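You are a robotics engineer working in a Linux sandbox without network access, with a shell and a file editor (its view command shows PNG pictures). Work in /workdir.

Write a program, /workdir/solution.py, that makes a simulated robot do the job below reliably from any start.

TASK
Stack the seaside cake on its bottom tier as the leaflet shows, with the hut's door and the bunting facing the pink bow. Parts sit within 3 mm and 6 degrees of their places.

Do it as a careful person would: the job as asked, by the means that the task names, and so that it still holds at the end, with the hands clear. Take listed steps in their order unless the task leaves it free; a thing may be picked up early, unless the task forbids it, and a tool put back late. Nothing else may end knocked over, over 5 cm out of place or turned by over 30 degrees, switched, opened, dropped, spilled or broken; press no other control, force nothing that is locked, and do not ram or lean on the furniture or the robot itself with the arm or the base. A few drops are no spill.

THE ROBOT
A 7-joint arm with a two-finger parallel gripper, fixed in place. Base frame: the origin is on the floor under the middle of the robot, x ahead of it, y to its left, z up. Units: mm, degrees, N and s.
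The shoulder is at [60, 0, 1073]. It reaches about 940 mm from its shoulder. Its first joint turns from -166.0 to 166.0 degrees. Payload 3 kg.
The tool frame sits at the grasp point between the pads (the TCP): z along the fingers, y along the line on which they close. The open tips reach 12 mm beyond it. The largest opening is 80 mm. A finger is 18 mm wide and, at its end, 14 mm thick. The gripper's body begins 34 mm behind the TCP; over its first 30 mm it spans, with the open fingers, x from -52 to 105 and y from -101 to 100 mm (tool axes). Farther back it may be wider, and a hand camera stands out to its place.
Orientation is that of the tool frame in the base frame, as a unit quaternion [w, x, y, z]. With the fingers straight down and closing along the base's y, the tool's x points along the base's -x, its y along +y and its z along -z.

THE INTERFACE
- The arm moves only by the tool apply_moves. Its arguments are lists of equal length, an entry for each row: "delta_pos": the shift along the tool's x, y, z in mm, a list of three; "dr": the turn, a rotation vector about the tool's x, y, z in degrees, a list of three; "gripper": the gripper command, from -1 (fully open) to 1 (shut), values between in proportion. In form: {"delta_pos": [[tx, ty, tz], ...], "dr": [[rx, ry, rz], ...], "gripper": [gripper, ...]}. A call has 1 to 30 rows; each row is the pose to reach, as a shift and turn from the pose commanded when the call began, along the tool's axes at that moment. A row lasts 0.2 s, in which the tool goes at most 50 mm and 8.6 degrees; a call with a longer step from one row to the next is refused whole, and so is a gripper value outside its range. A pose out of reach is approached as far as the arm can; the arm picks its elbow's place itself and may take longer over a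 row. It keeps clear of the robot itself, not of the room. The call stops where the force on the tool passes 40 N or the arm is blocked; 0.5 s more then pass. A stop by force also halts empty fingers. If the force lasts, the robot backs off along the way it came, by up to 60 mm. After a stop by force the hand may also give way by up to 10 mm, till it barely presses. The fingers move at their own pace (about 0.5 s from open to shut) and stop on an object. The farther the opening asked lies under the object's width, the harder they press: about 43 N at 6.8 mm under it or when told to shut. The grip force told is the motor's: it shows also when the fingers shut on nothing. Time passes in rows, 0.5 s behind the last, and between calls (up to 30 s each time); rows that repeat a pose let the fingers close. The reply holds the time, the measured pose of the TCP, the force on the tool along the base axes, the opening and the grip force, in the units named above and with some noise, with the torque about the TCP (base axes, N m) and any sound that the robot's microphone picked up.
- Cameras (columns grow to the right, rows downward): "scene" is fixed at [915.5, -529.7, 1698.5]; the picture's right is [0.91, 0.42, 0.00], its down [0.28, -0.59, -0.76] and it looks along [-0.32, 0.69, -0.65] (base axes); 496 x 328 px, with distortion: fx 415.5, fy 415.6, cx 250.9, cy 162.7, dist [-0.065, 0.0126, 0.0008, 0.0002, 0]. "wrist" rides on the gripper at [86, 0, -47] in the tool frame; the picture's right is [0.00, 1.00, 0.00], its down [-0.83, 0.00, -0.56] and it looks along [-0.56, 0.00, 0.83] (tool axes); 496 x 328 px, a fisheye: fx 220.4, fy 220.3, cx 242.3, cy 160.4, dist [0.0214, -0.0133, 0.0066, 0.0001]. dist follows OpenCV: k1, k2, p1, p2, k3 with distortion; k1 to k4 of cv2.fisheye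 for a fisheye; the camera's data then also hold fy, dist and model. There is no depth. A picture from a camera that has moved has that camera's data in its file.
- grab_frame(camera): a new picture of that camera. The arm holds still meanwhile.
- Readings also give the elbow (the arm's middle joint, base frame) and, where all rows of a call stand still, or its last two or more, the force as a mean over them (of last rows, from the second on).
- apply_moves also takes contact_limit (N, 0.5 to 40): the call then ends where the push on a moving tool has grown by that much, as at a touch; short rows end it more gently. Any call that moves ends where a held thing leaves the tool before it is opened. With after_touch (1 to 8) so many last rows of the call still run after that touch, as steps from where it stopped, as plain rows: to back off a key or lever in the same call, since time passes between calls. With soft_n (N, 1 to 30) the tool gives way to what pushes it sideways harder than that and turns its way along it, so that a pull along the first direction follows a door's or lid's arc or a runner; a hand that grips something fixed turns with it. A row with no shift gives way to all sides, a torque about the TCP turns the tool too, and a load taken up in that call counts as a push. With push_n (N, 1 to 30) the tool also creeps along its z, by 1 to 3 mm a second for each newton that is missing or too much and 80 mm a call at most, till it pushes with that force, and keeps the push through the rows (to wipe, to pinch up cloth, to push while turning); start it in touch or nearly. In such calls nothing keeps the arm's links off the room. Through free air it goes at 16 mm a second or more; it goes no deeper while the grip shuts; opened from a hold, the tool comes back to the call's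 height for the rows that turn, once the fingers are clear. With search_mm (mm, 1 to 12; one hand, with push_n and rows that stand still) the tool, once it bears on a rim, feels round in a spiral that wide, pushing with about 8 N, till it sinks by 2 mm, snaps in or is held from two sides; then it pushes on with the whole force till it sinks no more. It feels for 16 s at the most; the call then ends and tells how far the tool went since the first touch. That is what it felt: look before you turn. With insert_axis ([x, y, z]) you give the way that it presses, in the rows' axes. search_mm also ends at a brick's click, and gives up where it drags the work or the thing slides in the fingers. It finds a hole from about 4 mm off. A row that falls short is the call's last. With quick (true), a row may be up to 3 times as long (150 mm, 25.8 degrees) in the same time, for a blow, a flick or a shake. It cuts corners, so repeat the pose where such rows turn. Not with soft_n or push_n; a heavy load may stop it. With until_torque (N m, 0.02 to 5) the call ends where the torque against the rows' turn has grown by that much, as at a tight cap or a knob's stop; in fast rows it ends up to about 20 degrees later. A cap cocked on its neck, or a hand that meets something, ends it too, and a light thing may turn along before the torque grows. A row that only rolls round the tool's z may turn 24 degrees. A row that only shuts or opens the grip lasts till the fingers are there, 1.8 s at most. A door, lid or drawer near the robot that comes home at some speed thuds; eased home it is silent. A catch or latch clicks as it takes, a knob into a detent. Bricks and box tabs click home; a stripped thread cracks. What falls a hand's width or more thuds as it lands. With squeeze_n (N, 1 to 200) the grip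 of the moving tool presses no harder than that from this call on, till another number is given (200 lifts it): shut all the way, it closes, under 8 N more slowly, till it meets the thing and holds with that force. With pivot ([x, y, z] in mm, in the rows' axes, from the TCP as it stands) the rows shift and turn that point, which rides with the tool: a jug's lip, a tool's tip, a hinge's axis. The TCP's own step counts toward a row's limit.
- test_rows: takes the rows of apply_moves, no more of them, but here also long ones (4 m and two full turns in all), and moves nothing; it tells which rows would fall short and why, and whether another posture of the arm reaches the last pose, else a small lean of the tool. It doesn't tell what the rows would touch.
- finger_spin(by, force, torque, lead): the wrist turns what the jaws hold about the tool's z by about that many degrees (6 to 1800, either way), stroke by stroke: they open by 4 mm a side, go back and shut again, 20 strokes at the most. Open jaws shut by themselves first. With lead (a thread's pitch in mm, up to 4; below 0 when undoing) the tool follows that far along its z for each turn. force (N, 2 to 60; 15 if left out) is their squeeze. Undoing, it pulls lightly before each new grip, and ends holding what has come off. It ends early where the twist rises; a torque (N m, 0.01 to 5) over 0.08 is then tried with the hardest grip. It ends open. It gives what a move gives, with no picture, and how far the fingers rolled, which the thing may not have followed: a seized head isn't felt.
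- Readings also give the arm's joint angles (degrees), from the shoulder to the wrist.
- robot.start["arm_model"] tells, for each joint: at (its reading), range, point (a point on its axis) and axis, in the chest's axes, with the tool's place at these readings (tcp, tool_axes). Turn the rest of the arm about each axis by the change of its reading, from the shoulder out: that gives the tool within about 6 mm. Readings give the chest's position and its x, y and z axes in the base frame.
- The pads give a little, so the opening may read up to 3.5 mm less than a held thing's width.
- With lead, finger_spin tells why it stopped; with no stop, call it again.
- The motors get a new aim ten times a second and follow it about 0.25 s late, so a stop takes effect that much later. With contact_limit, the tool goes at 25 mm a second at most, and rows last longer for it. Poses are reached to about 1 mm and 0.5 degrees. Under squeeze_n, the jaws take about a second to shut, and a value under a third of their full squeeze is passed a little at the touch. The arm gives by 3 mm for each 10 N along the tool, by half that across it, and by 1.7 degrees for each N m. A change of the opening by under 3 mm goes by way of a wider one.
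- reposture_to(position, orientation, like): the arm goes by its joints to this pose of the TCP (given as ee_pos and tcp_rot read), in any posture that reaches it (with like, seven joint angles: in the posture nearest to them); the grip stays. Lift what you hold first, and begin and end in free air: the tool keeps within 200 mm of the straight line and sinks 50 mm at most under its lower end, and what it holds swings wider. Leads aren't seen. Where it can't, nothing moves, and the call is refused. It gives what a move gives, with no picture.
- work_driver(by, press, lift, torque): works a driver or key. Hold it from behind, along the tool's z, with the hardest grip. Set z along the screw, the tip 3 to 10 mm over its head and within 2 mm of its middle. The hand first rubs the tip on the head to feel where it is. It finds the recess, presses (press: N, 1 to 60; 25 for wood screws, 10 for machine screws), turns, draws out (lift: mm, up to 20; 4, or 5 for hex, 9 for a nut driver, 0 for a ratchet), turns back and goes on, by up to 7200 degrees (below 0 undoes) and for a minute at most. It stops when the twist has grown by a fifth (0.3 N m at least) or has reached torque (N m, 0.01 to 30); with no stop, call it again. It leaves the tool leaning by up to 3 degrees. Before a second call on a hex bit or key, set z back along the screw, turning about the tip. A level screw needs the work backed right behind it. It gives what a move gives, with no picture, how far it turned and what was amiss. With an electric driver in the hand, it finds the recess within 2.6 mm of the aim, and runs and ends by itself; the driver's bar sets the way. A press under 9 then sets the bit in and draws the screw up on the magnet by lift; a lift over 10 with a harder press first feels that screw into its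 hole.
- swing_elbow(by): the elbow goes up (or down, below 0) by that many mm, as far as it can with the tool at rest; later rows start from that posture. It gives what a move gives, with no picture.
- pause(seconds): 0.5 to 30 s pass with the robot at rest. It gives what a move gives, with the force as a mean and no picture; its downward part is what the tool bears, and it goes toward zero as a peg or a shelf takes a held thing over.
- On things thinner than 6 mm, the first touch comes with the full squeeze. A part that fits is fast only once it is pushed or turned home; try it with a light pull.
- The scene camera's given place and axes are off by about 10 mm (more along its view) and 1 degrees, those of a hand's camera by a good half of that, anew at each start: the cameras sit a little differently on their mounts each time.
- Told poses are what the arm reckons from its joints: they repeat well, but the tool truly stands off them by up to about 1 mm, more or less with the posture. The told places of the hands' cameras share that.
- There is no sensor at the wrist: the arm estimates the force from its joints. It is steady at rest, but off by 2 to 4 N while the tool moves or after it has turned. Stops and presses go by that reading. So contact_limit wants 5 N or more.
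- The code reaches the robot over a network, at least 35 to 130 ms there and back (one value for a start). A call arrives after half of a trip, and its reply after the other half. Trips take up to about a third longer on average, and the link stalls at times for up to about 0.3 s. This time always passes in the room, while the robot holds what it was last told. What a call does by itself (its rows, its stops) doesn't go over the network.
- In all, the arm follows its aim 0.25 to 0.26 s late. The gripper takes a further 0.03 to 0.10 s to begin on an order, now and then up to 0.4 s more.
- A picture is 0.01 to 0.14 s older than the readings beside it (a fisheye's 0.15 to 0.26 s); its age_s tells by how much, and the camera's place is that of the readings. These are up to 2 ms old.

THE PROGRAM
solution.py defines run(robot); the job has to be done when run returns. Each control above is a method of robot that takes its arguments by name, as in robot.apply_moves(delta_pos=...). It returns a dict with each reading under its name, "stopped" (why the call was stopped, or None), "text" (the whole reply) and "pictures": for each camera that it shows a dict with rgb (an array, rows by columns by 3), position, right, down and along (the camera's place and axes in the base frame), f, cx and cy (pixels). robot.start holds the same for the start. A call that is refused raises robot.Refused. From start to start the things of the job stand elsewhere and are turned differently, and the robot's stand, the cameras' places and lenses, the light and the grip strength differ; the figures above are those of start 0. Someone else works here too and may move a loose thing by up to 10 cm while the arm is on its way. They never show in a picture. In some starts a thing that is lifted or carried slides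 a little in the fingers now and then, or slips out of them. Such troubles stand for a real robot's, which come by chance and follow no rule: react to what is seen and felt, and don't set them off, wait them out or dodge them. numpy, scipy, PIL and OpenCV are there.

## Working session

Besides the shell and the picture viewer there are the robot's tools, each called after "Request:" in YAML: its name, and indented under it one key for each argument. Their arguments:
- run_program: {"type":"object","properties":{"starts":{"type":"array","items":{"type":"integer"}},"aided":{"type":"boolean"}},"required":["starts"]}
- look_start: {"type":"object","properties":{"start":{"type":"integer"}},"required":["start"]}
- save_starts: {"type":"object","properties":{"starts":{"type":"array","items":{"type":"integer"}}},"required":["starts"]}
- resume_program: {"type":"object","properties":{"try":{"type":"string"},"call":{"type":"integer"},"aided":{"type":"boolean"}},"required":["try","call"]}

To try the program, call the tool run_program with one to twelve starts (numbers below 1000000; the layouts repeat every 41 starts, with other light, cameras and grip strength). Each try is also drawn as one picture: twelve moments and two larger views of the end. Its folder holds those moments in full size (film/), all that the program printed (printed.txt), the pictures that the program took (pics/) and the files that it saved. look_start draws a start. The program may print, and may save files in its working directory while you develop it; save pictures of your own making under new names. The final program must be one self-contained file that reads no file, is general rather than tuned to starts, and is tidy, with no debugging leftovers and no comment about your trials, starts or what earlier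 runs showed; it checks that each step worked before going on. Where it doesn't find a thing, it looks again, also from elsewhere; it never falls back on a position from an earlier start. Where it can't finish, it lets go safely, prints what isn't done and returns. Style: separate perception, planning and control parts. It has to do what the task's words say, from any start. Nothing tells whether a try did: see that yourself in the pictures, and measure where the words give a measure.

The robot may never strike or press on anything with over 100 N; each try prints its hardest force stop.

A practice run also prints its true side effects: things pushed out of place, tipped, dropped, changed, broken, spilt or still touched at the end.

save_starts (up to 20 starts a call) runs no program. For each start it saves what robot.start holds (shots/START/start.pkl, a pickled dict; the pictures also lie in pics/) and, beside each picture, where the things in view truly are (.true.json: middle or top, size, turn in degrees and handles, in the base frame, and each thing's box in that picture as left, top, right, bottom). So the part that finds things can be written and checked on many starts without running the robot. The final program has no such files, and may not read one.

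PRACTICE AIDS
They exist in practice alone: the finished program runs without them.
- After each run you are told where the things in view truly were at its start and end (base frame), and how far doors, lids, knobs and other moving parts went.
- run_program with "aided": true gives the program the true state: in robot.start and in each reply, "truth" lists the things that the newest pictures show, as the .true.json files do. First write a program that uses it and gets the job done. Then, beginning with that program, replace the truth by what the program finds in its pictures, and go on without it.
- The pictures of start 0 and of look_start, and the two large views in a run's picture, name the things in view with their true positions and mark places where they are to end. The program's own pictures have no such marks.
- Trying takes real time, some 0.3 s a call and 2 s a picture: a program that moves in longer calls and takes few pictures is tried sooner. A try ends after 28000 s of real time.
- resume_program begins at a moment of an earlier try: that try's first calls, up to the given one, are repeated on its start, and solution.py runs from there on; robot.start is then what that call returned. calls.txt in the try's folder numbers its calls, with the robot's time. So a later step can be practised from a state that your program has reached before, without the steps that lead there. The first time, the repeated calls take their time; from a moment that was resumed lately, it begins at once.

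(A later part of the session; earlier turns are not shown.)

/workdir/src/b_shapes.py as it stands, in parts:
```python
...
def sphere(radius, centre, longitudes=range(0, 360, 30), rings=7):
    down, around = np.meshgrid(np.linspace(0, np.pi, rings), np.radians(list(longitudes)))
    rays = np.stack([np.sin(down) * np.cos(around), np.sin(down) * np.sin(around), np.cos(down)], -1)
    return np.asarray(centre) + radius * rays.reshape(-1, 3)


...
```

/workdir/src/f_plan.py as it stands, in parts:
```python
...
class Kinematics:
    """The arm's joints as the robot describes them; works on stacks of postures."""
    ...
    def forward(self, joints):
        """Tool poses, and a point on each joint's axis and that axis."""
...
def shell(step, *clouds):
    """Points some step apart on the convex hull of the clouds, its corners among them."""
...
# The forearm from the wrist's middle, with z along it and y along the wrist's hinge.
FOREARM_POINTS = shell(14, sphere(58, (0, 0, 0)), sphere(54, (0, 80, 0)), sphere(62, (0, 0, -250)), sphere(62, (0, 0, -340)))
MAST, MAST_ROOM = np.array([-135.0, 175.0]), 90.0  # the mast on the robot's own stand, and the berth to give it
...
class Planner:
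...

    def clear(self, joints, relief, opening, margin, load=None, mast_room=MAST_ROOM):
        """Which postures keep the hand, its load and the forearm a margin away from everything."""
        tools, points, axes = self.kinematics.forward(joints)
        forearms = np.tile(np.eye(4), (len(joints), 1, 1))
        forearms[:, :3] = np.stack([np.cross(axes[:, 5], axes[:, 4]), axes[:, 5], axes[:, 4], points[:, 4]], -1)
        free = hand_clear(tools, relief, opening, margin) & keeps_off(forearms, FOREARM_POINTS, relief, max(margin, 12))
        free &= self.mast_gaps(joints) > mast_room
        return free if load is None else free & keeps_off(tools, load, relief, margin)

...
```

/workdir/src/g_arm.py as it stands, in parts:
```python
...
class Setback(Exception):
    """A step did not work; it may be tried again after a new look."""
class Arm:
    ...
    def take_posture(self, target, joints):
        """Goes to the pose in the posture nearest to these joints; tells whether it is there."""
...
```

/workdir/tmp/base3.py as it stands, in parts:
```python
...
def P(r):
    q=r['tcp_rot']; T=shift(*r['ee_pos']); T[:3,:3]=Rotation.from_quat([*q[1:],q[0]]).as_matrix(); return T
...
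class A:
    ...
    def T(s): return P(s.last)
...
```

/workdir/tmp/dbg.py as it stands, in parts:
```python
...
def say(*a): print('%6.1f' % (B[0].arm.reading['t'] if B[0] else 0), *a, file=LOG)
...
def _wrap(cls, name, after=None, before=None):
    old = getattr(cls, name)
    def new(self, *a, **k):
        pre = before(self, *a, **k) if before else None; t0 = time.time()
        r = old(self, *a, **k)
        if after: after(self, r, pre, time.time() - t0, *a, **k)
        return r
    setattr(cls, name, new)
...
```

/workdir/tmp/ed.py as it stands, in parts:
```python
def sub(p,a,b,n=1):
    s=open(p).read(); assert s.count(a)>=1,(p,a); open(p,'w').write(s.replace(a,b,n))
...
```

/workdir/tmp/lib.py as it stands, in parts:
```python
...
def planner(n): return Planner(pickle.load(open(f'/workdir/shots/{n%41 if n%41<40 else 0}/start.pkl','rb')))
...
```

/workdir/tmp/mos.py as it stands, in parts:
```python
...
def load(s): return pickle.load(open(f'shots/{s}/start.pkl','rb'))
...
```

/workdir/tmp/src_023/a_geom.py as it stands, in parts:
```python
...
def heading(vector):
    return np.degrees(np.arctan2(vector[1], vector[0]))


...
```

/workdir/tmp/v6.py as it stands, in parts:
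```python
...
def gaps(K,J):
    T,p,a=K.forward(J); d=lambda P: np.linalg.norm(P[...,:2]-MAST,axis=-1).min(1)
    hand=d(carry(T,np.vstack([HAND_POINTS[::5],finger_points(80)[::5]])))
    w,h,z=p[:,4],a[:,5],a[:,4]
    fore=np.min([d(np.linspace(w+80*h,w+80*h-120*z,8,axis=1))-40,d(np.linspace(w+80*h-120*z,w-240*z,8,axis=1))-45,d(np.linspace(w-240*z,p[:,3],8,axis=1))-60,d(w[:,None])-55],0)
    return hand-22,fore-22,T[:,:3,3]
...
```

```bash
cd /workdir; cat src/h_job.py
```

```text
# ----------------------------------------------------------------------------
# Control: travelling and looking
# ----------------------------------------------------------------------------

class Pilot:
    """Takes the hand, and what it holds, from place to place, and keeps the scene up to date."""
    STOCK = [TOP_TIER, FOAM, RACK, PILLAR, PILLAR, PILLAR, PILLAR, PLATE, LEAFLET, ARCH, HUT, BALL]
    # Overviews: azimuth from the tier's, distance and height from the shoulder, and lean.
    SWEEPS = [[(-28, 420, 60, 0), (0, 420, 70, 12), (28, 420, 60, -8)],
              [(42, 600, 10, -6), (14, 640, 20, -6), (-14, 640, 20, -6), (-42, 600, 10, -6)],
              [(-45, 480, -90, 0), (-22, 480, -90, 0), (0, 400, -60, -10), (22, 480, -90, 0), (45, 480, -90, 0)]]
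    # Looks at the tier that tell how the camera sits: azimuth from the tier's, lean, distance.
    GAUGING = [(95, 0, 200), (45, -24, 230), (0, 18, 220), (-45, -24, 280), (-95, 0, 200)]

    def __init__(self, robot):
        self.arm, self.planner, self.optics = Arm(robot), Planner(robot.start), Optics()
        self.shoulder = self.planner.kinematics.shoulder
        self.first_view = View(robot.start["pictures"]["wrist"], self.arm.pose, self.arm.opening, self.optics)
        self.scene, self.held, self.in_hand = None, None, None

    def azimuth(self, point):
        return heading(point - self.shoulder)

    def relief(self):
        """What the hand must stay above; until the table has been seen, that is all below the shoulder."""
        if self.scene is None or any(thing.pose is None for thing in self.scene.all(LEAFLET)):
            return Relief(self.shoulder[2] - 60, [])
        return self.scene.relief(self.held)

    def check_hold(self):
        """Keeps a held part's pose up to date, and notices when it has left the fingers."""
        if self.held:
            self.held.pose = self.arm.pose @ self.in_hand
            if self.arm.empty:
                lost, self.held = self.held, None
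                lost.pose = None
                raise Setback(f"the {lost.kind.name} slipped out of the fingers")

    def slide(self, target, step, settle=0, **options):
        arrived = self.arm.slide(target, step, settle, **options)
        self.check_hold()
        if not arrived:
            raise Setback(f"the arm was stopped: {self.arm.stopped}")

    def travel(self, target):
        arm, kinematics = self.arm, self.planner.kinematics
        (start,), _ = kinematics.solve(arm.aim[None], arm.joints[None])
        (goal,), _ = kinematics.solve(target[None])
        load = carry(self.in_hand, self.held.kind.shape.skin) if self.held else None
        way = self.planner.route(start, goal, self.relief(), arm.opening, load)
        if way is None:
            raise Setback("there is no clear way for the arm")
        arm.follow([*kinematics.forward(way)[0][2:-1:2], target])
        self.check_hold()
        arrived = not arm.stopped and arm.take_posture(target, goal)
        self.check_hold()
        if not arrived:
            raise Setback(f"the arm didn't arrive: {arm.stopped}")

    def snap(self):
        self.slide(self.arm.aim, 1)
        return View(self.arm.picture(), self.arm.pose, self.arm.opening, self.optics)

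    def visit(self, poses):
        """A view from each of the poses that there is, beginning at the nearer end."""
        poses, views = [pose for pose in poses if pose is not None], []
        ways = [np.linalg.norm(difference(self.arm.aim, pose) * (1, 1, 1, 5, 5, 5)) for pose in poses]
        for pose in poses if ways[:1] <= ways[-1:] else poses[::-1]:
            self.travel(pose)
            views.append(self.snap())
        return views

    def overviews(self, azimuth, stations):
        relief = self.relief()
        return self.visit([self.planner.overview(azimuth + aside, *rest, relief) for aside, *rest in stations])

    def close_views(self, target, wishes, ignoring=None):
        mount, relief = inverse(self.first_view.tool) @ self.first_view.pose, self.relief()
        sight = relief if ignoring is None else self.scene.relief(ignoring)
        azimuth = self.azimuth(target)
        return self.visit([self.planner.close_view(mount, target, (azimuth + aside, *rest), relief, sight)
                           for aside, *rest in wishes])

    def first_sight_of_tier(self):
        pose, start = tier_from_holes(self.first_view), self.azimuth(self.arm.aim[:3, 3])
        for aside, reach in itertools.product((0, 40, -40, 80, -80), (420, 560)):
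            if pose is None:
                pose = next(map(tier_from_holes, self.overviews(start + aside, [(0, reach, 60, 0)])), None)
        if pose is None:
            raise Setback("the bottom tier is nowhere to be seen")
        return pose

    def gauge(self, views):
        """Learns the camera's seat and colour cast from views of the bare tier; returns the tier's pose."""
        pairs = [(view, pose) for view in views if (pose := tier_from_holes(view)) is not None]
        if len(pairs) < 3:
            raise Setback("the bottom tier wasn't seen well enough")
        views, sightings = zip(*pairs)
        self.optics.cast = colour_cast(views, sightings)
        pose, scatter = calibrate(views, sightings)
        if scatter > 1:
            raise Setback("the views of the bottom tier disagree")
        return tier_front(views, pose)

    def survey(self):
        """Finds the tier, the table and everything on it, and gauges the camera."""
        self.scene = None
        views = self.overviews(self.azimuth(self.first_sight_of_tier()[:3, 3]), self.SWEEPS[0])
        tier = self.gauge(views)
        scene = self.scene = Scene(tier, table_outline(views, tier))
        scene.things += [Thing(kind) for kind in self.STOCK]
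        self.find_missing(views, needed=[LEAFLET])
        close = self.close_views(tier[:3, 3] + TIER_TOP * Z, self.GAUGING)
        better = self.gauge(close + views)
        scene.table = better[2, 3]
        for thing in scene.present():
            thing.pose = shift(*(better - tier)[:3, 3]) @ thing.pose
        scene.tier.pose = better
        for thing in scene.present(scene.tier):
            thing.pose = scene.refined(thing, views + close, thing.pose)
            if scene.support(thing, views + close) < 0.65:
                scene.locate(thing, views + close)
        self.find_missing(views + close)

    def find_missing(self, views=(), needed=PARTS):
        """Looks in the views for things whose place isn't known, and from elsewhere for those of the needed kinds."""
        scene, sweeps = self.scene, iter(self.SWEEPS)
        while True:
            for thing in scene.things:
                if thing.pose is None and views:
                    scene.locate(thing, views)
            missing = [thing.kind.name for thing in scene.things if thing.pose is None and thing.kind in needed]
            if not missing:
                return
            stations = next(sweeps, None)
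            if stations is None:
                raise Setback(f"the {missing[0]} is nowhere to be seen")
            views = self.overviews(self.azimuth(scene.tier.middle), stations)

    def watch(self, things, views):
        """Looks anew for those of the things that the views show to have been moved."""
        moved = [thing for thing in things if thing.pose is not None and self.scene.gone_from(thing, views)]
        for thing in moved:
            thing.pose = None
        if moved:
            self.find_missing(views)
            raise Setback(f"the {moved[0].kind.name} isn't where it was")

    def inspect(self, thing, loose):
        """Measures a thing's pose from two sides, with an eye on the other loose things."""
        views = self.close_views(thing.middle, [(aside, 0, 150 + thing.kind.shape.radius) for aside in (45, -45)], thing)
        self.watch(loose, views)
        if not views or not self.scene.locate(thing, views):
            thing.pose = None
            raise Setback(f"the {thing.kind.name} isn't where it was")


# ----------------------------------------------------------------------------
# Control: the job
# ----------------------------------------------------------------------------

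class Builder:
    ROUNDS, PATIENCE = 40, 5
    # Sideways offsets in the tool's axes for one try after another at a close fit.
    PECKS = [(0, 0), (0, 0), (0.8, 0), (-0.8, 0), (0, 0.7), (0, -0.7), (1.6, 0), (-1.6, 0),
             (0.9, 0.9), (-0.9, -0.9), (0.9, -0.9), (-0.9, 0.9), (2.4, 0), (-2.4, 0)]

    def __init__(self, robot):
        self.pilot = Pilot(robot)
        self.arm, self.planner = self.pilot.arm, self.pilot.planner
        self.seats, self.places = [], []
        self.turns, self.pressed_home = Counter(), set()

    @property
    def scene(self):
        return self.pilot.scene

    def loose(self):
        placed = [seat.filled for seat in self.seats]
        return [thing for thing in self.scene.things if thing.kind not in (TIER, LEAFLET) and thing not in placed]

    def build(self):
        """Works through the leaflet; returns the names of the parts that aren't in their places."""
        setbacks, unsure = Counter(), False
        for _ in range(self.ROUNDS):
            try:
                if not self.seats:
                    self.pilot.survey()
                    self.seats = recipe(self.scene)
                elif unsure or not self.open_seats():
                    self.review()
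                    if not self.open_seats():
                        break
                else:
                    self.fill(self.open_seats())
                unsure = False
            except Setback as setback:
                print(f"Setback: {setback}.")
                setbacks[str(setback)] += 1
                unsure = not unsure
                if setbacks[str(setback)] == self.PATIENCE:
                    break
        self.stand_down()
        return [seat.kind.name for seat in self.seats if not seat.filled] if self.seats else ["whole cake"]

    def open_seats(self):
        """The seats of the leaflet's first step that isn't done."""
        seats = [seat for seat in self.seats if not seat.filled]
        return [seat for seat in seats if seat.kind is seats[0].kind]

    def review(self):
        """Looks the cake over from two sides; what no longer seems to sit in its place counts as loose again."""
        pilot, scene = self.pilot, self.scene
        filled = [seat for seat in self.seats if seat.filled]
        if not pilot.held:
            self.arm.set_jaws(self.arm.WIDEST)
        height = max([TIER_TOP] + [seat.pose[2, 3] - scene.table for seat in filled])
        views = pilot.close_views(scene.tier.pose[:3, 3] + height * Z, [(aside, 6, 300) for aside in (40, -40)])
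        if scene.in_doubt(scene.tier, views) and not scene.follow_tier([seat.filled for seat in filled], views):
            raise Setback("the bottom tier isn't where it was")
        for seat in filled:
            if not pilot.held and scene.in_doubt(seat.filled, views):
                print(f"The {seat.kind.name} seems to have left its place.")
                seat.filled = None
        pilot.find_missing(views, needed=())

    def stand_down(self):
        """Puts down what is still held and takes the hand well clear."""
        pilot, arm = self.pilot, self.arm
        with suppress(Setback):
            if pilot.held:
                any(map(self.place, self.places[1:]))
        with suppress(Setback):
            if pilot.held:
                arm.press(arm.aim[2, 3] - self.scene.table, 8)
                self.let_go()
            if self.scene:
                pilot.overviews(pilot.azimuth(self.scene.tier.middle), [(-30, 380, 110, 0)])

    def next_part(self, kind):
        """The loose part to take next: one that has strayed, else the nearest; one that gives trouble has to wait."""
        def order(thing):
            tidy = thing.tilt < 10 and thing.pose[2, 3] < self.scene.table + 10
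            return self.turns[thing] // 3, tidy, np.linalg.norm(thing.middle - self.pilot.shoulder)

        thing = min((thing for thing in self.loose() if thing.kind is kind), key=order)
        self.turns[thing] += 1
        return thing

    def fill(self, seats):
        """Brings a part to one of these seats, or to a rest if it has to be gripped anew first."""
        pilot, scene, kind = self.pilot, self.scene, seats[0].kind
        if not pilot.held:
            self.arm.set_jaws(self.arm.WIDEST)
            pilot.find_missing()
            thing = self.next_part(kind)
            pilot.inspect(thing, self.loose())
            for seat in seats:  # whether the plate's hidden pegs are in can't be seen, only felt
                if seat.holds(thing) and (kind is not PLATE or thing in self.pressed_home):
                    seat.filled = thing
                    return
            grip, self.places = self.planner.transfer(scene, thing, seats)
            if grip is None:
                return self.rake(thing)
            self.pick(thing, grip)
        if not any(map(self.place, self.places)):
            raise Setback(f"the {kind.name} can't be put down as it is held")

    def rake(self, thing):
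        """Shoves a part that can't be gripped where it is into the open."""
        pilot, arm = self.pilot, self.arm
        stroke = self.planner.rake(self.scene, thing)
        if stroke is None:
            raise Setback(f"there is no way to take hold of the {thing.kind.name}")
        start, end = stroke
        arm.set_jaws(0)
        pilot.travel(shift(z=45) @ start)
        pilot.slide(start, 5, contact_limit=8)
        arm.slide(end, 4, contact_limit=9)
        arm.slide(shift(*6 * unit((start - end)[:3, 3])) @ arm.aim, 4)
        thing.pose = shift(*(arm.aim - start)[:2, 3]) @ thing.pose
        pilot.slide(shift(z=45) @ arm.aim, 8)

    def pick(self, thing, grip):
        pilot, arm, scene = self.pilot, self.arm, self.scene
        pilot.travel(thing.pose @ grip.pose @ shift(z=-Planner.APPROACH))
        arm.set_jaws(jaw_room(grip.width))
        views = [pilot.snap()]
        pilot.watch(self.loose(), views)
        pose = scene.fitted(thing, views, (1, 1, 0.3, 0.3, 0.3, 0.5))
        if scene.support(thing, views, pose) < 0.45 or np.linalg.norm((pose - thing.pose)[:3, 3]) > 3:
            raise Setback(f"the {thing.kind.name} isn't where it was")
        thing.pose, above = pose, arm.aim
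        planned = pose @ grip.pose
        try:
            pilot.slide(planned, 5, 1, contact_limit=8)
            if thing.kind is ARCH and thing.tilt > 45 and arm.press(8, 6):  # so thin that the tips must graze the table
                pilot.slide(shift(z=1) @ arm.aim, 1)
            arm.set_jaws(0)
            if arm.empty or abs(arm.opening - grip.width) > 5:
                raise Setback(f"the fingers didn't close on the {thing.kind.name}")
        except Setback:
            arm.set_jaws(jaw_room(grip.width))
            arm.slide(above, 12)
            raise
        pilot.held = thing
        self.pressed_home.discard(thing)
        pilot.in_hand = nudge(difference(arm.pose, planned) * (1, 0, 1, 0, 1, 0)) @ inverse(grip.pose)
        pilot.slide(shift(z=40) @ arm.aim, 8)

    def sight(self, seat):
        """Measures the held part and its base in one picture."""
        pilot, scene, thing = self.pilot, self.scene, self.pilot.held
        views = [pilot.snap()]
        tool = views[0].tool
        near = scene.fitted(thing, views, (0.6, 0.8, 0.4, 1, 1, 1.5), frame=tool)
        far = scene.fitted(thing, views, (5, 1, 5, 2, 6, 4), frame=tool, blurs=(12, 8, 5, 3, 2, 1.5, 1, 0.7))
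        slid = scene.support(thing, views, far) > scene.support(thing, views, near) + 0.08
        thing.pose = far if slid else near
        pilot.in_hand = inverse(tool) @ thing.pose
        if seat.base and thing.kind is not PLATE:
            pose = scene.fitted(seat.base, views, (1, 1, 0.05, 0.02, 0.02, 0.5))
            if max(scene.support(seat.base, views, pose), scene.support(scene.tier, views)) < 0.35:
                raise Setback(f"the {seat.base.kind.name} isn't where it was")
            seat.base.pose = pose

    def feel_for_pegs(self, goal):
        """Turns the plate's goal so that its hidden pegs meet the pillars.

        Half a scallop from the right turn the pegs land on the pillars' rims; farther off they pass them by.
        """
        def lands(angle):
            tool = goal @ turn(Z, angle * PLATE.period) @ inverse(self.pilot.in_hand)
            self.pilot.slide(shift(z=PLATE.peg + 6) @ tool, 6)
            landed = self.arm.press(PLATE.peg + 3, 6)
            self.pilot.slide(shift(z=PLATE.peg + 6) @ tool, 6)
            return landed

        scallops = {(True, True): 0, (True, False): -1, (False, True): 1, (False, False): 2}[lands(-0.5), lands(0.5)]
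        if scallops and not lands(1.5 * np.sign(scallops)):
            raise Setback("the plate's pegs weren't felt on the pillars")
        return goal @ turn(Z, scallops * PLATE.period)

    def place(self, seats):
        """Lowers the held part into one of the seats and lets go; tells whether that could be done."""
        pilot, arm, thing = self.pilot, self.arm, self.pilot.held
        kind = thing.kind
        (cost, seat, goal), = self.planner.placings(inverse(pilot.in_hand)[None], seats, pilot.relief(), arm.opening)
        if not np.isfinite(cost):
            return False
        spin, depth = inverse(seat.pose) @ goal, seat.depth

        def tool_for(height, aside=(0, 0)):
            tool = shift(z=depth + height) @ seat.pose @ spin @ inverse(pilot.in_hand)
            return shift(*(aside[0] * np.cross(tool[:3, 1], -Z) + aside[1] * tool[:3, 1])) @ tool

        pilot.travel(tool_for(28))
        self.sight(seat)
        for attempt, peck in enumerate(self.PECKS):
            pilot.slide(tool_for(10, (0, 8 * (kind is ARCH))), 6)
            self.sight(seat)
            if kind is PLATE and seat.base and attempt == 0:
                spin = inverse(seat.pose) @ self.feel_for_pegs(seat.pose @ spin)
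            pilot.slide(tool_for(7, peck), 5)
            arm.line_up(tool_for(3, peck), pilot.in_hand[:3, 3], 0.3 if depth else 2)
            pilot.check_hold()
            arm.press(depth + 8, 12 if depth and kind is not ARCH else 8)
            pilot.check_hold()
            if thing.pose[2, 3] - seat.pose[2, 3] < (2.5 if depth else 5):
                if kind is ARCH and seat.base:
                    self.lean_inwards(seat)
                self.let_go()
                if seat.base:
                    self.pressed_home.add(thing)
                    self.confirm(thing, seat, seat.pose @ spin)
                return True
            pilot.slide(shift(z=seat.pose[2, 3] + depth + 8 - thing.pose[2, 3]) @ arm.aim, 5)
        return False

    def lean_inwards(self, seat):
        """The arch tips to one side in its holes; this picks the side that is towards the cake's middle."""
        aside = (inverse(seat.pose) @ seat.tier.pose)[1, 3]
        lean = turn(X, np.clip(-2 * aside, -ARCH_PLAY / 2, ARCH_PLAY / 2))
        self.pilot.slide(seat.pose @ lean @ inverse(seat.pose) @ self.arm.aim, 2)

    def let_go(self):
        self.arm.set_jaws(self.arm.opening + 12)
        self.pilot.held = None
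        self.pilot.slide(self.arm.aim @ shift(z=-50), 8)

    def confirm(self, thing, seat, expected):
        """Looks whether the part that was let go sits in its seat."""
        views = [self.pilot.snap()]
        if thing.kind is ARCH:
            expected = self.scene.leant(thing, views, expected)
        tilt = 1 if thing.kind is ARCH else 0.05
        thing.pose = self.scene.fitted(thing, views, (1, 1, 0.05, tilt, 0.05, 2), expected, frame=seat.pose)
        if self.scene.support(thing, views) < 0.45 or not seat.holds(thing):
            raise Setback(f"the {thing.kind.name} doesn't sit in its place")
        seat.filled = thing


def run(robot):
    undone = Builder(robot).build()
    print(f"Not done: {', '.join(undone)}." if undone else "The cake is stacked.")
```

```bash
cd /workdir; cat tmp/lib.py; cat tmp/v6.py; cat tmp/v4.py; cat tmp/dbg.py; cat tmp/ed.py; cat tmp/tr.sh
```

```text
import pickle,sys,time,glob,json
for f in sorted(glob.glob('/workdir/src/[a-z]_*.py')): exec(compile(open(f).read(),f,'exec'))
def Pose(r):
    q=r['tcp_rot']; T=shift(*r['ee_pos']); T[:3,:3]=Rotation.from_quat([*q[1:],q[0]]).as_matrix(); return T
def at(x,y,z,yaw): return shift(x,y,z)@turn(Z,yaw)
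def show(T): return 'p %s yaw %.2f tilt %.2f'%(T[:3,3].round(2),heading(T[:3,0]),angle_between(T[:3,2],Z))
np.set_printoptions(suppress=True,linewidth=200)
def logviews(run,O,f='log.pkl'):
    out=[]
    for tag,p,T,w in pickle.load(open(f'/workdir/runs/{run}/{f}','rb')):
        v=View(p,T,w,O); v.rgb=p['rgb']; v.tag=tag; out.append(v)
    return out
def overlay(v,items,size=400,pad=12,screens=(),box_=None,draw=True):
    ls=[Outline(s,p,v,screens,2) for s,p in items]; px=np.vstack([l.pixels for l in ls if len(l.points)] or [np.array([[0,0],[496,328.]])])
    lo,hi=px.min(0)-pad,px.max(0)+pad
    if box_ is not None: lo,hi=np.array(box_[:2]),np.array(box_[2:])
    c=(lo+hi)/2; k=size/(hi-lo).max()
    M=np.array([[-k,0,size/2+k*c[0]],[0,-k,size/2+k*c[1]]])
    im=cv2.warpAffine(v.rgb[:,:,::-1],M,(size,size),flags=cv2.INTER_CUBIC)
    for l in ls:
        if not len(l.points) or not draw: continue
        t=l.match(np.zeros(len(l.points)),0.8)[0]
        for q,g in zip(l.pixels@M[:,:2].T+M[:,2],t): cv2.circle(im,(int(q[0]*16),int(q[1]*16)),14,(255,0,0) if g>0.4 else (0,0,255),-1,cv2.LINE_AA,4)
    return im
def sheet(ims,cols,f='/workdir/tmp/s.png'):
    ims=list(ims)
    while len(ims)%cols: ims.append(ims[0]*0)
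    cv2.imwrite(f,np.vstack([np.hstack(ims[i:i+cols]) for i in range(0,len(ims),cols)]))
_d=open('/workdir/tmp/dev.py').read(); exec(_d[_d.index('import inspect'):]); exec(open('/workdir/tmp/models.py').read())
def O24():
    O=Optics(); O.correction=nudge([6.77,2.42,12.6,.17,.35,-.42]); return O
def picviews(run,O,names=None):
    out=[]; st=pickle.load(open('/workdir/shots/%d/start.pkl'%(int(run.split('start')[1])%41),'rb')); v=View(st['pictures']['wrist'],Pose(st),80,O); M=inverse(v.tool)@v.told
    for f in sorted(glob.glob(f'/workdir/runs/{run}/pics/*wrist.json')):
        p=json.load(open(f)); p['rgb']=cv2.imread(f[:-4]+'png')[:,:,::-1].copy(); v=View(p,np.eye(4),80,O); v.tool=v.told@inverse(M); v.rgb=p['rgb']; out.append(v)
    return out
def truth0(n):
    T={}
    for c in ('scene','wrist'):
        for t in json.load(open(f'/workdir/shots/{n%41}/pics/000_{c}.true.json'))['things']: T[(t['name'],tuple(t['centre']))]=t
    return list(T.values())
KINDS={k.name:k for k in (TIER,HUT,BALL,PILLAR,PLATE,TOP_TIER,ARCH)}
def truethings(tr,dz=0):
    out=[]
    for t in tr:
        if t['name'] in KINDS and t['tilt']<5:
            out.append(Thing(KINDS[t['name']],at(*t['centre'][:2],t['foot_top_z'][0]+dz,t['yaw'])))
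    P=[t.pose for t in out if t.kind is PILLAR]; A=[t.pose for t in out if t.kind is ARCH][0]
    out.append(Thing(RACK,at(*np.mean([p[:2,3] for p in P],0),740+dz,heading(P[0][:3,0])))); out.append(Thing(FOAM,A@shift(y=-38.3,z=-4)))
    return out
KINDS.update({k.name:k for k in (FOAM,RACK,LEAFLET)})
def runlog(run):
    out=[]; f=open(f'/workdir/runs/{run}/views.pkl','rb')
    while True:
        try: out.append(pickle.load(f))
        except EOFError: return out
def mkview(d):
    O=Optics(); O.correction=d['corr']; O.cast=d['cast']; v=View(d['p'],d['tool'],d['w'],O); v.rgb=d['p']['rgb']; return v
def mkscene(d):
    s=d['scene']; sc=Scene(s['things'][0][1],ConvexHull(s['outline'])); sc.table=s['table']; sc.things+=[Thing(KINDS[n],p) for n,p in s['things'][1:]]; return sc
def planner(n): return Planner(pickle.load(open(f'/workdir/shots/{n%41 if n%41<40 else 0}/start.pkl','rb')))
KINDS.update({'junk '+k.name:Kind('junk '+k.name,k.shape) for k in PARTS})
exec(open('/workdir/tmp/lib.py').read())
def gaps(K,J):
    T,p,a=K.forward(J); d=lambda P: np.linalg.norm(P[...,:2]-MAST,axis=-1).min(1)
    hand=d(carry(T,np.vstack([HAND_POINTS[::5],finger_points(80)[::5]])))
    w,h,z=p[:,4],a[:,5],a[:,4]
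    fore=np.min([d(np.linspace(w+80*h,w+80*h-120*z,8,axis=1))-40,d(np.linspace(w+80*h-120*z,w-240*z,8,axis=1))-45,d(np.linspace(w-240*z,p[:,3],8,axis=1))-60,d(w[:,None])-55],0)
    return hand-22,fore-22,T[:,:3,3]
for n in (167,230):
    s=pickle.load(open(f'/workdir/shots/{n}/start.pkl','rb')); K=Kinematics(s); j=np.array(s['joint angles'])
    for turn1,e in ((12,80),(20,80),(20,65),(28,65)):
        a=j+(turn1,0,0,0,0,0,0); b=a.copy(); b[3]=e; c=np.array([45,-45,0,e,0,70,45]); d=np.array([45,-20,0,125,0,70,45]); V=[j,a,b,c,d]; out=[]
        for u,v in zip(V,V[1:]):
            h,f,t=gaps(K,np.linspace(u,v,20)); out.append('h%.0f f%.0f/%.0f %s'%(h.min(),f.min(),f[0],t[-1].round()))
        print(n,turn1,e,out)
import sys; sys.argv=sys.argv[:1]
exec(open('/workdir/tmp/mock.py').read())
import os
pos=[]; seen=0
for n in sorted(int(x) for x in os.listdir('/workdir/shots')):
    r=Mock(n); p=Pilot(r); K=p.planner.kinematics; T=Pose(r.start); pos.append(T[:3,3])
    tools,pts,ax=K.forward(r.j[None]); mg=[np.linalg.norm(b[...,:2]-MAST,axis=-1).min() for b in (carry(tools,HAND_POINTS[::40]),np.linspace(pts[:,3],pts[:,4],8,axis=1))]
    tier=[t for t in truth0(n) if t['name']=='bottom tier'][0]['centre']; pose=tier_from_holes(p.first_view); seen+=pose is not None
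    note=''
    if pose is not None and np.linalg.norm(pose[:2,3]-tier[:2])>60: note+=' WRONG TIER'
    try:
        if pose is None: v=p.overviews(p.azimuth(T[:3,3]),[(0,420,60,0)]); note+='' if v else ' noview'
        v=p.overviews(p.azimuth(np.array(tier)),p.SWEEPS[0]); note+='' if len(v)==3 else ' views%d'%len(v)
    except Setback as e: note+=' '+str(e)
    if note or r.notes or min(mg)<130 or abs(r.start['joint angles'][2])>20: print(n,T[:3,3].round(),np.round(r.start['joint angles']),'mast',np.round(mg),'az %.0f/%.0f'%(p.azimuth(T[:3,3]),p.azimuth(np.array(tier))),pose is not None,note,r.notes[:2])
pos=np.array(pos); print(len(pos),seen,pos.min(0),pos.max(0))


# ---- development logging (not part of the final file)
import pickle, time, os, traceback
np.set_printoptions(suppress=True, linewidth=200)
LOG = open('trace.txt', 'w', buffering=1); NV = [0]; T0 = time.time(); B = [None]
def say(*a): print('%6.1f' % (B[0].arm.reading['t'] if B[0] else 0), *a, file=LOG)
def show(T): return 'None' if T is None else 'p%s y%.1f t%.1f' % (T[:3, 3].round(1), heading(T[:3, 0]), angle_between(T[:3, 2], Z))
def _wrap(cls, name, after=None, before=None):
    old = getattr(cls, name)
    def new(self, *a, **k):
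        pre = before(self, *a, **k) if before else None; t0 = time.time()
        r = old(self, *a, **k)
        if after: after(self, r, pre, time.time() - t0, *a, **k)
        return r
    setattr(cls, name, new)
KNOWN = {'stops so far','stopped','text','t','ee_pos','tcp_rot','contact_force','ft_torque','gripper_width','gripper_force','joint angles','elbow','chest position','chest axes','pictures','truth','mean force',"joints allow a turn about the tool's z of",'arm_model'}
def _follow(self, r, pre, dt, poses, **k):
    l = self.reading; extra = {a: b for a, b in l.items() if a not in KNOWN and not a.startswith('stopped in')}
    if (l['stopped'] and 'as much as was asked' not in l['stopped']) or extra: say('   follow', l['stopped'] and l['stopped'][:70], extra, l['ee_pos'], 'w', l['gripper_width'])
_wrap(Arm, 'follow', _follow)
def _picture(self):
    r = self.robot.grab_frame(camera='wrist'); self.truth = r.get('truth'); self.last = r['pictures']['wrist']; return self.last
Arm.picture = _picture
def _snap(self, v, pre, dt):
    v.n = NV[0]; NV[0] += 1
    st = None if self.scene is None else dict(table=self.scene.table, outline=self.scene.outline.points[self.scene.outline.vertices], things=[(t.kind.name, t.pose) for t in self.scene.things])
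    with open('views.pkl', 'ab') as f: pickle.dump(dict(p=self.arm.last, tool=v.tool, w=v.opening, corr=self.optics.correction, cast=self.optics.cast, scene=st, held=self.held and self.scene.things.index(self.held), truth=self.arm.truth, t=self.arm.reading['t']), f)
_wrap(Pilot, 'snap', _snap)
def _err(thing):
    tr = [t for t in (B[0].arm.truth or []) if t['name'] == thing.kind.name]
    if not tr or thing.pose is None: return ''
    t = min(tr, key=lambda t: np.linalg.norm(thing.middle - t['centre']))
    return 'ERR %s y%.0f t%d' % ((thing.middle - t['centre']).round(1), wrap(heading(thing.pose[:3, 0]) - t['yaw'], thing.kind.period), t['tilt'])
_wrap(Scene, 'locate', lambda s, r, p, dt, th, vs: say('locate', th.kind.name, [v.n for v in vs], r, show(th.pose), r and '%.2f' % s.support(th, vs), _err(th), '%.1fs' % dt))
_wrap(Pilot, 'gauge', lambda s, r, p, dt, vs: say('gauge', show(r), difference(np.eye(4), s.optics.correction).round(2), s.optics.cast.round(2)))
_wrap(Planner, 'transfer', lambda s, r, p, dt, sc, th, seats: say('transfer', th.kind.name, r[0] and (round(r[0].cost, 1), r[0].width, 'lean %.0f/%.0f' % (angle_between((th.pose @ r[0].pose)[:3, 2], -Z), angle_between(r[0].pose[:3, 2], -Z)), 'seat' if r[1][0][0].base else show(r[1][0][0].pose)), '%.1fs' % dt))
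_wrap(Planner, 'rake', lambda s, r, p, dt, sc, th: say('rake', th.kind.name, r and [show(x) for x in r], '%.1fs' % dt))
_wrap(Builder, 'pick', lambda s, r, p, dt, th, g: say('picked', th.kind.name, 'v', NV[0] - 1, 'w', s.arm.opening))
def _sight(s, r, pre, dt, seat):
    th = s.pilot.held; v = s.pilot.lastview
    say('sight', v.n, 'hand', difference(np.eye(4), s.pilot.in_hand @ inverse(pre[0])).round(1), '%.2f' % s.scene.support(th, [v]), *(('base', difference(pre[1], seat.base.pose).round(1)[[0, 1, 2, 5]], '%.2f' % s.scene.support(seat.base, [v])) if seat.base else ()), 'w', s.arm.opening, _err(th))
_wrap(Pilot, 'snap', lambda s, v, p, dt: setattr(s, 'lastview', v))
_wrap(Builder, 'sight', _sight, lambda s, seat: (s.pilot.in_hand, seat.base and seat.base.pose))
_wrap(Arm, 'press', lambda s, r, p, dt, d, f: say('press', round(d, 1), f, r, 'went %.1f' % (p[2, 3] - s.pose[2, 3]), 'side', (s.pose - p)[:2, 3].round(1), s.reading['contact_force']), lambda s, d, f: s.pose)
_wrap(Builder, 'confirm', lambda s, r, p, dt, th, seat, e: say('released', th.kind.name, 'v', NV[0] - 1, difference(seat.pose, th.pose).round(1), '%.2f' % s.scene.support(th, [s.pilot.lastview]), _err(th)))
_wrap(Scene, 'gone_from', lambda s, r, p, dt, th, vs: r and say('GONE', th.kind.name, [v.n for v in vs], _err(th)))
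_wrap(Scene, 'in_doubt', lambda s, r, p, dt, th, vs: r and say('DOUBT', th.kind.name, [v.n for v in vs], _err(th)))
_wrap(Builder, 'place', lambda s, r, p, dt, seats: (r and seats[0].base) or say('place', bool(seats[0].base), r))
def _sb(self, *a): Exception.__init__(self, *a); say('SETBACK', *a, 'v', NV[0] - 1)
Setback.__init__ = _sb
_wrap(Builder, '__init__', lambda s, r, p, dt, robot: B.__setitem__(0, s))
def sub(p,a,b,n=1):
    s=open(p).read(); assert s.count(a)>=1,(p,a); open(p,'w').write(s.replace(a,b,n))
def between(p,a,b,new):
    s=open(p).read(); i=s.index(a); j=s.index(b,i) if b else len(s); open(p,'w').write(s[:i]+new+s[j:])
#!/bin/bash
# trace without the routine lines, from the first trouble on
awk '/SETBACK|GONE|DOUBT|rake|follow|False/ {on=1} on' /workdir/runs/$1/trace.txt | grep -v -E "^ *[0-9.]+ (sight|press|gauge|picked|released)" | grep -v "'seat')" | sed 's/np.float64//' | cut -c1-${3:-160} | head -${2:-30}
```

```bash
cd /workdir; cat > tmp/v7.py <<'EOF'
exec(open('/workdir/tmp/v6.py').read().split('for n in')[0])
S=[pickle.load(open(f'/workdir/shots/{n}/start.pkl','rb')) for n in (167,230)]
for s in S:
    K=Kinematics(s); j=np.array(s['joint angles']); T,p,a=K.forward(j[None]); print(j,T[0,:3,3].round(),p[0].round(),a[0,5].round(2), K.low,K.high)
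res=[]
for t1,j2,e,j5,j6,j7 in itertools.product((20,30),(-40,-25,-10,5),(50,65,80),(35,0),(70,30),(90,)):
    worst=[]
    for s in S:
        K=Kinematics(s); j=np.array(s['joint angles'])
        a=j+(t1,0,0,0,0,0,0); b=a.copy(); b[3]=e; c=b.copy(); c[1]=j2; c[2]=0; c[4]=j5; c[5]=j6; d=np.array([45,-20,0,125,0,70,45]); V=[j,a,b,c,d]
        g=[]
        for u,v in zip(V[1:],V[2:]):
            h,f,t=gaps(K,np.linspace(u,v,12)); g.append(min(h.min(),f.min()))
        worst.append(g)
    res.append((np.min(worst,0).round().tolist(),t1,j2,e,j5,j6))
res.sort(key=lambda r:-min(r[0][1:]))
for r in res[:15]: print(r)
EOF
OMP_NUM_THREADS=1 python3 tmp/v7.py; ls runs | tail -14; cat runs/030*167/printed.txt | head -20
```

```text
[ 57.9 -41.8  54.8 140.2  35.1  71.   91.5] [-150.  359. 1071.] [[  60.    0. 1073.]
 [  60.    0. 1073.]
 [ -52. -178. 1308.]
 [ -90. -112. 1340.]
 [-148.  271. 1278.]
 [-148.  271. 1278.]
 [-150.  359. 1171.]] [-1.   -0.03 -0.  ] [-154.  -89. -154.   42. -110.   12. -199.] [154.  89. 154. 164. 110. 169. 109.]
[ 53.1 -39.4  60.4 137.5  36.3  69.   92.1] [-165.  376. 1061.] [[  60.    0. 1073.]
 [  60.    0. 1073.]
 [ -60. -160. 1317.]
 [ -99.  -92. 1343.]
 [-162.  288. 1268.]
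 [-162.  288. 1268.]
 [-165.  376. 1161.]] [-1.   -0.04  0.  ] [-154.  -89. -154.   42. -110.   12. -199.] [154.  89. 154. 164. 110. 169. 109.]
([16.0, 144.0, 111.0], 20, -40, 50, 35, 30)
([16.0, 123.0, 106.0], 20, -40, 50, 0, 30)
([51.0, 160.0, 97.0], 30, -40, 50, 0, 30)
([51.0, 181.0, 91.0], 30, -40, 50, 35, 30)
([51.0, 102.0, 91.0], 30, -40, 50, 0, 70)
([16.0, 75.0, 106.0], 20, -40, 50, 0, 70)
([16.0, 92.0, 64.0], 20, -40, 50, 35, 70)
([51.0, 126.0, 61.0], 30, -40, 50, 35, 70)
([51.0, 44.0, 86.0], 30, -40, 65, 35, 30)
([51.0, 24.0, 87.0], 30, -40, 65, 0, 30)
([51.0, 23.0, 83.0], 30, -25, 50, 35, 30)
([51.0, 21.0, 81.0], 30, -25, 50, 0, 30)
([16.0, 3.0, 111.0], 20, -40, 65, 35, 30)
([16.0, 3.0, 107.0], 20, -25, 50, 35, 30)
([51.0, -2.0, 71.0], 30, -25, 50, 0, 70)
024_start80
024_start96
030_start167
030_start209
030_start210
030_start211
030_start213
030_start215
030_start217
030_start230
030_start238
030_start255
030_start269
030_start273
Setback: the arm didn't arrive: None.
Setback: the arm didn't arrive: None.
Setback: the arm didn't arrive: None.
Setback: the arm didn't arrive: None.
Setback: the arm didn't arrive: None.
Not done: whole cake.
```

```bash
cd /workdir; cp -r src tmp/src_031; cat > tmp/e1.py <<'EOF'
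exec(open('/workdir/tmp/ed.py').read())
sub('src/f_plan.py','''    def clear(self, joints, relief, opening''','''    def way_round_mast(self, joints):
        """Postures that free an arm whose forearm lies behind the mast: swung away, stretched, brought round."""
        _, (points,), (axes,) = self.kinematics.forward(joints[None])
        elbow, forearm = points[3], points[4] + FOREARM_OFFSET * axes[5]
        if not heading(forearm - elbow) > heading(MAST - elbow[:2]) > 0:
            return []
        away = joints + (30, 0, 0, 0, 0, 0, 0)
        stretched = np.r_[away[:3], 50, away[4:]]
        stations = np.array([joints, away, stretched, (away[0], -40, 0, 50, 0, 30, away[6]), (45, -20, 0, 125, 0, 70, 45)])
        return np.vstack([np.linspace(a, b, int(np.abs(b - a).max() / 25) + 2)[1:] for a, b in zip(stations, stations[1:])])

    def clear(self, joints, relief, opening''')
sub('src/f_plan.py','''FOREARM_POINTS = shell(14, sphere(58, (0, 0, 0)), sphere(54, (0, 80, 0)), sphere(62, (0, 0, -250)), sphere(62, (0, 0, -340)))''','''FOREARM_OFFSET = 80.0
FOREARM_POINTS = shell(14, sphere(58, (0, 0, 0)), sphere(54, (0, FOREARM_OFFSET, 0)),
                       sphere(62, (0, 0, -250)), sphere(62, (0, 0, -340)))''')
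sub('src/h_job.py','''    def snap(self):
''','''    def unhook(self):
        for joints in self.planner.way_round_mast(self.arm.joints):
            if not self.arm.take_posture(self.planner.kinematics.forward(joints[None])[0][0], joints):
                raise Setback("the arm didn't get round the mast")

    def snap(self):
''')
sub('src/h_job.py','''        self.scene = None
        views = self.overviews''','''        self.scene = None
        self.unhook()
        views = self.overviews''')
EOF
python3 tmp/e1.py; cat >> tmp/dbg.py <<'EOF'
_wrap(Arm, 'take_posture', lambda s, r, p, dt, T, j: (not r or np.abs(s.joints - j).max() > 15) and say('posture', r, j.round(), s.joints.round(), s.reading['stopped']))
EOF
./mk.sh; cat > tmp/v8.py <<'EOF'
exec(open('/workdir/tmp/lib.py').read())
import os
for n in sorted(int(x) for x in os.listdir('/workdir/shots')):
    s=pickle.load(open(f'/workdir/shots/{n}/start.pkl','rb')); P=Planner(s); w=P.way_round_mast(np.array(s['joint angles']))
    if len(w): print(n); print(np.c_[w.round(),P.kinematics.forward(w)[0][:,:3,3].round()])
EOF
OMP_NUM_THREADS=1 python3 tmp/v8.py
```

```text
1973 /workdir/solution.py
167
[[  73.  -42.   55.  140.   35.   71.   92. -236.  292. 1071.]
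 [  88.  -42.   55.  140.   35.   71.   92. -301.  206. 1071.]
 [  88.  -42.   55.  118.   35.   71.   92. -423.  174. 1239.]
 [  88.  -42.   55.   95.   35.   71.   92. -491.   81. 1415.]
 [  88.  -42.   55.   73.   35.   71.   92. -495.  -59. 1571.]
 [  88.  -42.   55.   50.   35.   71.   92. -434. -226. 1684.]
 [  88.  -41.   37.   50.   23.   57.   92. -307. -114. 1833.]
 [  88.  -41.   18.   50.   12.   44.   92. -125.  -68. 1933.]
 [  88.  -40.    0.   50.    0.   30.   92.   57.  -89. 1976.]
 [  77.  -35.    0.   69.    0.   40.   80.  106.  200. 1887.]
 [  66.  -30.    0.   88.    0.   50.   68.  227.  382. 1685.]
 [  56.  -25.    0.  106.    0.   60.   57.  345.  419. 1428.]
 [  45.  -20.    0.  125.    0.   70.   45.  391.  331. 1180.]]
230
[[  68.  -39.   60.  138.   36.   69.   92. -255.  305. 1061.]
 [  83.  -39.   60.  138.   36.   69.   92. -323.  213. 1061.]
 [  83.  -39.   60.  116.   36.   69.   92. -446.  183. 1222.]
 [  83.  -39.   60.   94.   36.   69.   92. -518.   94. 1394.]
 [  83.  -39.   60.   72.   36.   69.   92. -528.  -39. 1551.]
 [  83.  -39.   60.   50.   36.   69.   92. -473. -198. 1670.]
 [  83.  -40.   40.   50.   24.   56.   92. -340.  -82. 1825.]
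 [  83.  -40.   20.   50.   12.   43.   92. -146.  -46. 1931.]
 [  83.  -40.    0.   50.    0.   30.   92.   49.  -88. 1976.]
 [  74.  -35.    0.   69.    0.   40.   80.  118.  197. 1887.]
 [  64.  -30.    0.   88.    0.   50.   69.  242.  375. 1685.]
 [  55.  -25.    0.  106.    0.   60.   57.  354.  412. 1428.]
 [  45.  -20.    0.  125.    0.   70.   45.  390.  331. 1180.]]
```

Request:
run_program:
  starts: [167,230]

```text
start 167: the program ran to its end; ended at 0 s after 5 calls; force stops 0; side effects: none; picture: runs/031_start167/film.png
truly, at the start (base frame, mm): bottom tier middle [209.0, 578.0, 780.0], turned -11.0 degrees; cake pillar middle [-27.0, 513.0, 801.0], turned 0.0 degrees; cake pillar middle [37.0, 513.0, 801.0], turned 0.0 degrees; cake pillar middle [-27.0, 577.0, 801.0], turned 0.0 degrees; cake pillar middle [37.0, 577.0, 801.0], turned 0.0 degrees; separator plate middle [-34.0, 695.0, 763.0], turned 4.0 degrees; top tier middle [385.0, 813.0, 796.0], turned 127.0 degrees; beach hut middle [600.0, 487.0, 775.0], turned 3.0 degrees; beach ball middle [397.0, 606.0, 762.0], turned 27.0 degrees; bunting arch middle [485.0, 596.0, 799.0], turned 0.0 degrees
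truly, at the end (base frame, mm): bottom tier middle [209.0, 578.0, 780.0], turned -11.0 degrees; cake pillar middle [-27.0, 513.0, 801.0], turned 0.0 degrees; cake pillar middle [37.0, 513.0, 801.0], turned 0.0 degrees; cake pillar middle [-27.0, 577.0, 801.0], turned 0.0 degrees; cake pillar middle [37.0, 577.0, 801.0], turned 0.0 degrees; separator plate middle [-34.0, 695.0, 763.0], turned 4.0 degrees; top tier middle [385.0, 813.0, 796.0], turned 127.0 degrees; beach hut middle [600.0, 487.0, 775.0], turned 3.0 degrees; beach ball middle [397.0, 606.0, 762.0], turned 27.0 degrees; bunting arch middle [485.0, 596.0, 799.0], turned 0.0 degrees
Setback: the arm didn't get round the mast.
Setback: the arm didn't get round the mast.
Setback: the arm didn't get round the mast.
Setback: the arm didn't get round the mast.
Setback: the arm didn't get round the mast.
Not done: whole cake.

start 230: the program ran to its end; ended at 0 s after 5 calls; force stops 0; side effects: none; picture: runs/031_start230/film.png
truly, at the start (base frame, mm): bottom tier middle [225.0, 666.0, 780.0], turned 0.0 degrees; cake pillar middle [-27.0, 563.0, 801.0], turned 0.0 degrees; cake pillar middle [37.0, 563.0, 801.0], turned 0.0 degrees; cake pillar middle [-27.0, 627.0, 801.0], turned 0.0 degrees; cake pillar middle [37.0, 627.0, 801.0], turned 0.0 degrees; separator plate middle [-4.0, 785.0, 763.0], turned 92.0 degrees; top tier middle [411.0, 752.0, 796.0], turned 166.0 degrees; beach hut middle [439.0, 477.0, 760.0], turned 106.0 degrees; beach ball middle [291.0, 515.0, 762.0], turned -50.0 degrees; bunting arch middle [485.0, 646.0, 799.0], turned 0.0 degrees
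truly, at the end (base frame, mm): bottom tier middle [225.0, 666.0, 780.0], turned 0.0 degrees; cake pillar middle [-27.0, 563.0, 801.0], turned 0.0 degrees; cake pillar middle [37.0, 563.0, 801.0], turned 0.0 degrees; cake pillar middle [-27.0, 627.0, 801.0], turned 0.0 degrees; cake pillar middle [37.0, 627.0, 801.0], turned 0.0 degrees; separator plate middle [-4.0, 785.0, 763.0], turned 92.0 degrees; top tier middle [411.0, 752.0, 796.0], turned 166.0 degrees; beach hut middle [439.0, 477.0, 760.0], turned 106.0 degrees; beach ball middle [291.0, 515.0, 762.0], turned -50.0 degrees; bunting arch middle [485.0, 646.0, 799.0], turned 0.0 degrees
Setback: the arm didn't get round the mast.
Setback: the arm didn't get round the mast.
Setback: the arm didn't get round the mast.
Setback: the arm didn't get round the mast.
Setback: the arm didn't get round the mast.
Not done: whole cake.
```

```bash
cd /workdir; cat runs/031_start167/calls.txt | cut -c1-400; cat runs/031_start167/trace.txt | head -4; head -c 1500 runs/030_start167/trace.txt; cut -c1-300 runs/030_start167/calls.txt | head
```

```text
   0.0 posture False [ 73. -42.  55. 140.  35.  71.  92.] [ 58. -42.  55. 140.  35.  71.  92.] None
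   0.0 SETBACK the arm didn't get round the mast v -1
   0.0 posture False [ 73. -42.  55. 140.  35.  71.  92.] [ 58. -42.  55. 140.  35.  71.  92.] None
   0.0 SETBACK the arm didn't get round the mast v -1
   7.8    follow None {'out of reach, approached as far as the arm can': "row 3 (row 3: the arm would meet the robot's body; short by 27.0 mm and 4.0 degrees)"} [-90.9, 372.5, 1180.9] w 80.1
   7.8 SETBACK the arm didn't arrive: None v 0
   9.2    follow None {'out of reach, approached as far as the arm can': "row 2 (row 2: the arm would meet the robot's body; short by 26.0 mm and 1.0 degrees)"} [-100.8, 344.5, 1223.6] w 80.1
   9.2 SETBACK the arm didn't arrive: None v 0
  10.5    follow None {'out of reach, approached as far as the arm can': "row 1 (row 1: the arm would meet the robot's body; short by 29.0 mm and 2.0 degrees)"} [-101.2, 344.2, 1224.7] w 80.1
  10.5 SETBACK the arm didn't arrive: None v 0
  11.6    follow None {'out of reach, approached as far as the arm can': "row 1 (row 1: the arm would meet the robot's body; short by 30.0 mm and 2.0 degrees)"} [-101.2, 344.2, 1224.6] w 80.1
  11.6 SETBACK the arm didn't arrive: None v 0
  12.9    follow None {'out of reach, approached as far as the arm can': "row 1 (row 1: the arm would meet the robot's body; short by 31.0 mm and 2.0 degrees)"} [-101.2, 344.2, 1224.6] w 80.1
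  12.9 SETBACK the arm didn't arrive: None v 0
1 4.5 s apply_moves
2 5.3 s apply_moves
3 5.4 s grab_frame
4 7.8 s apply_moves
5 9.2 s apply_moves
6 10.5 s apply_moves
7 11.6 s apply_moves
8 12.9 s apply_movescat: runs/031_start167/calls.txt: No such file or directory
```

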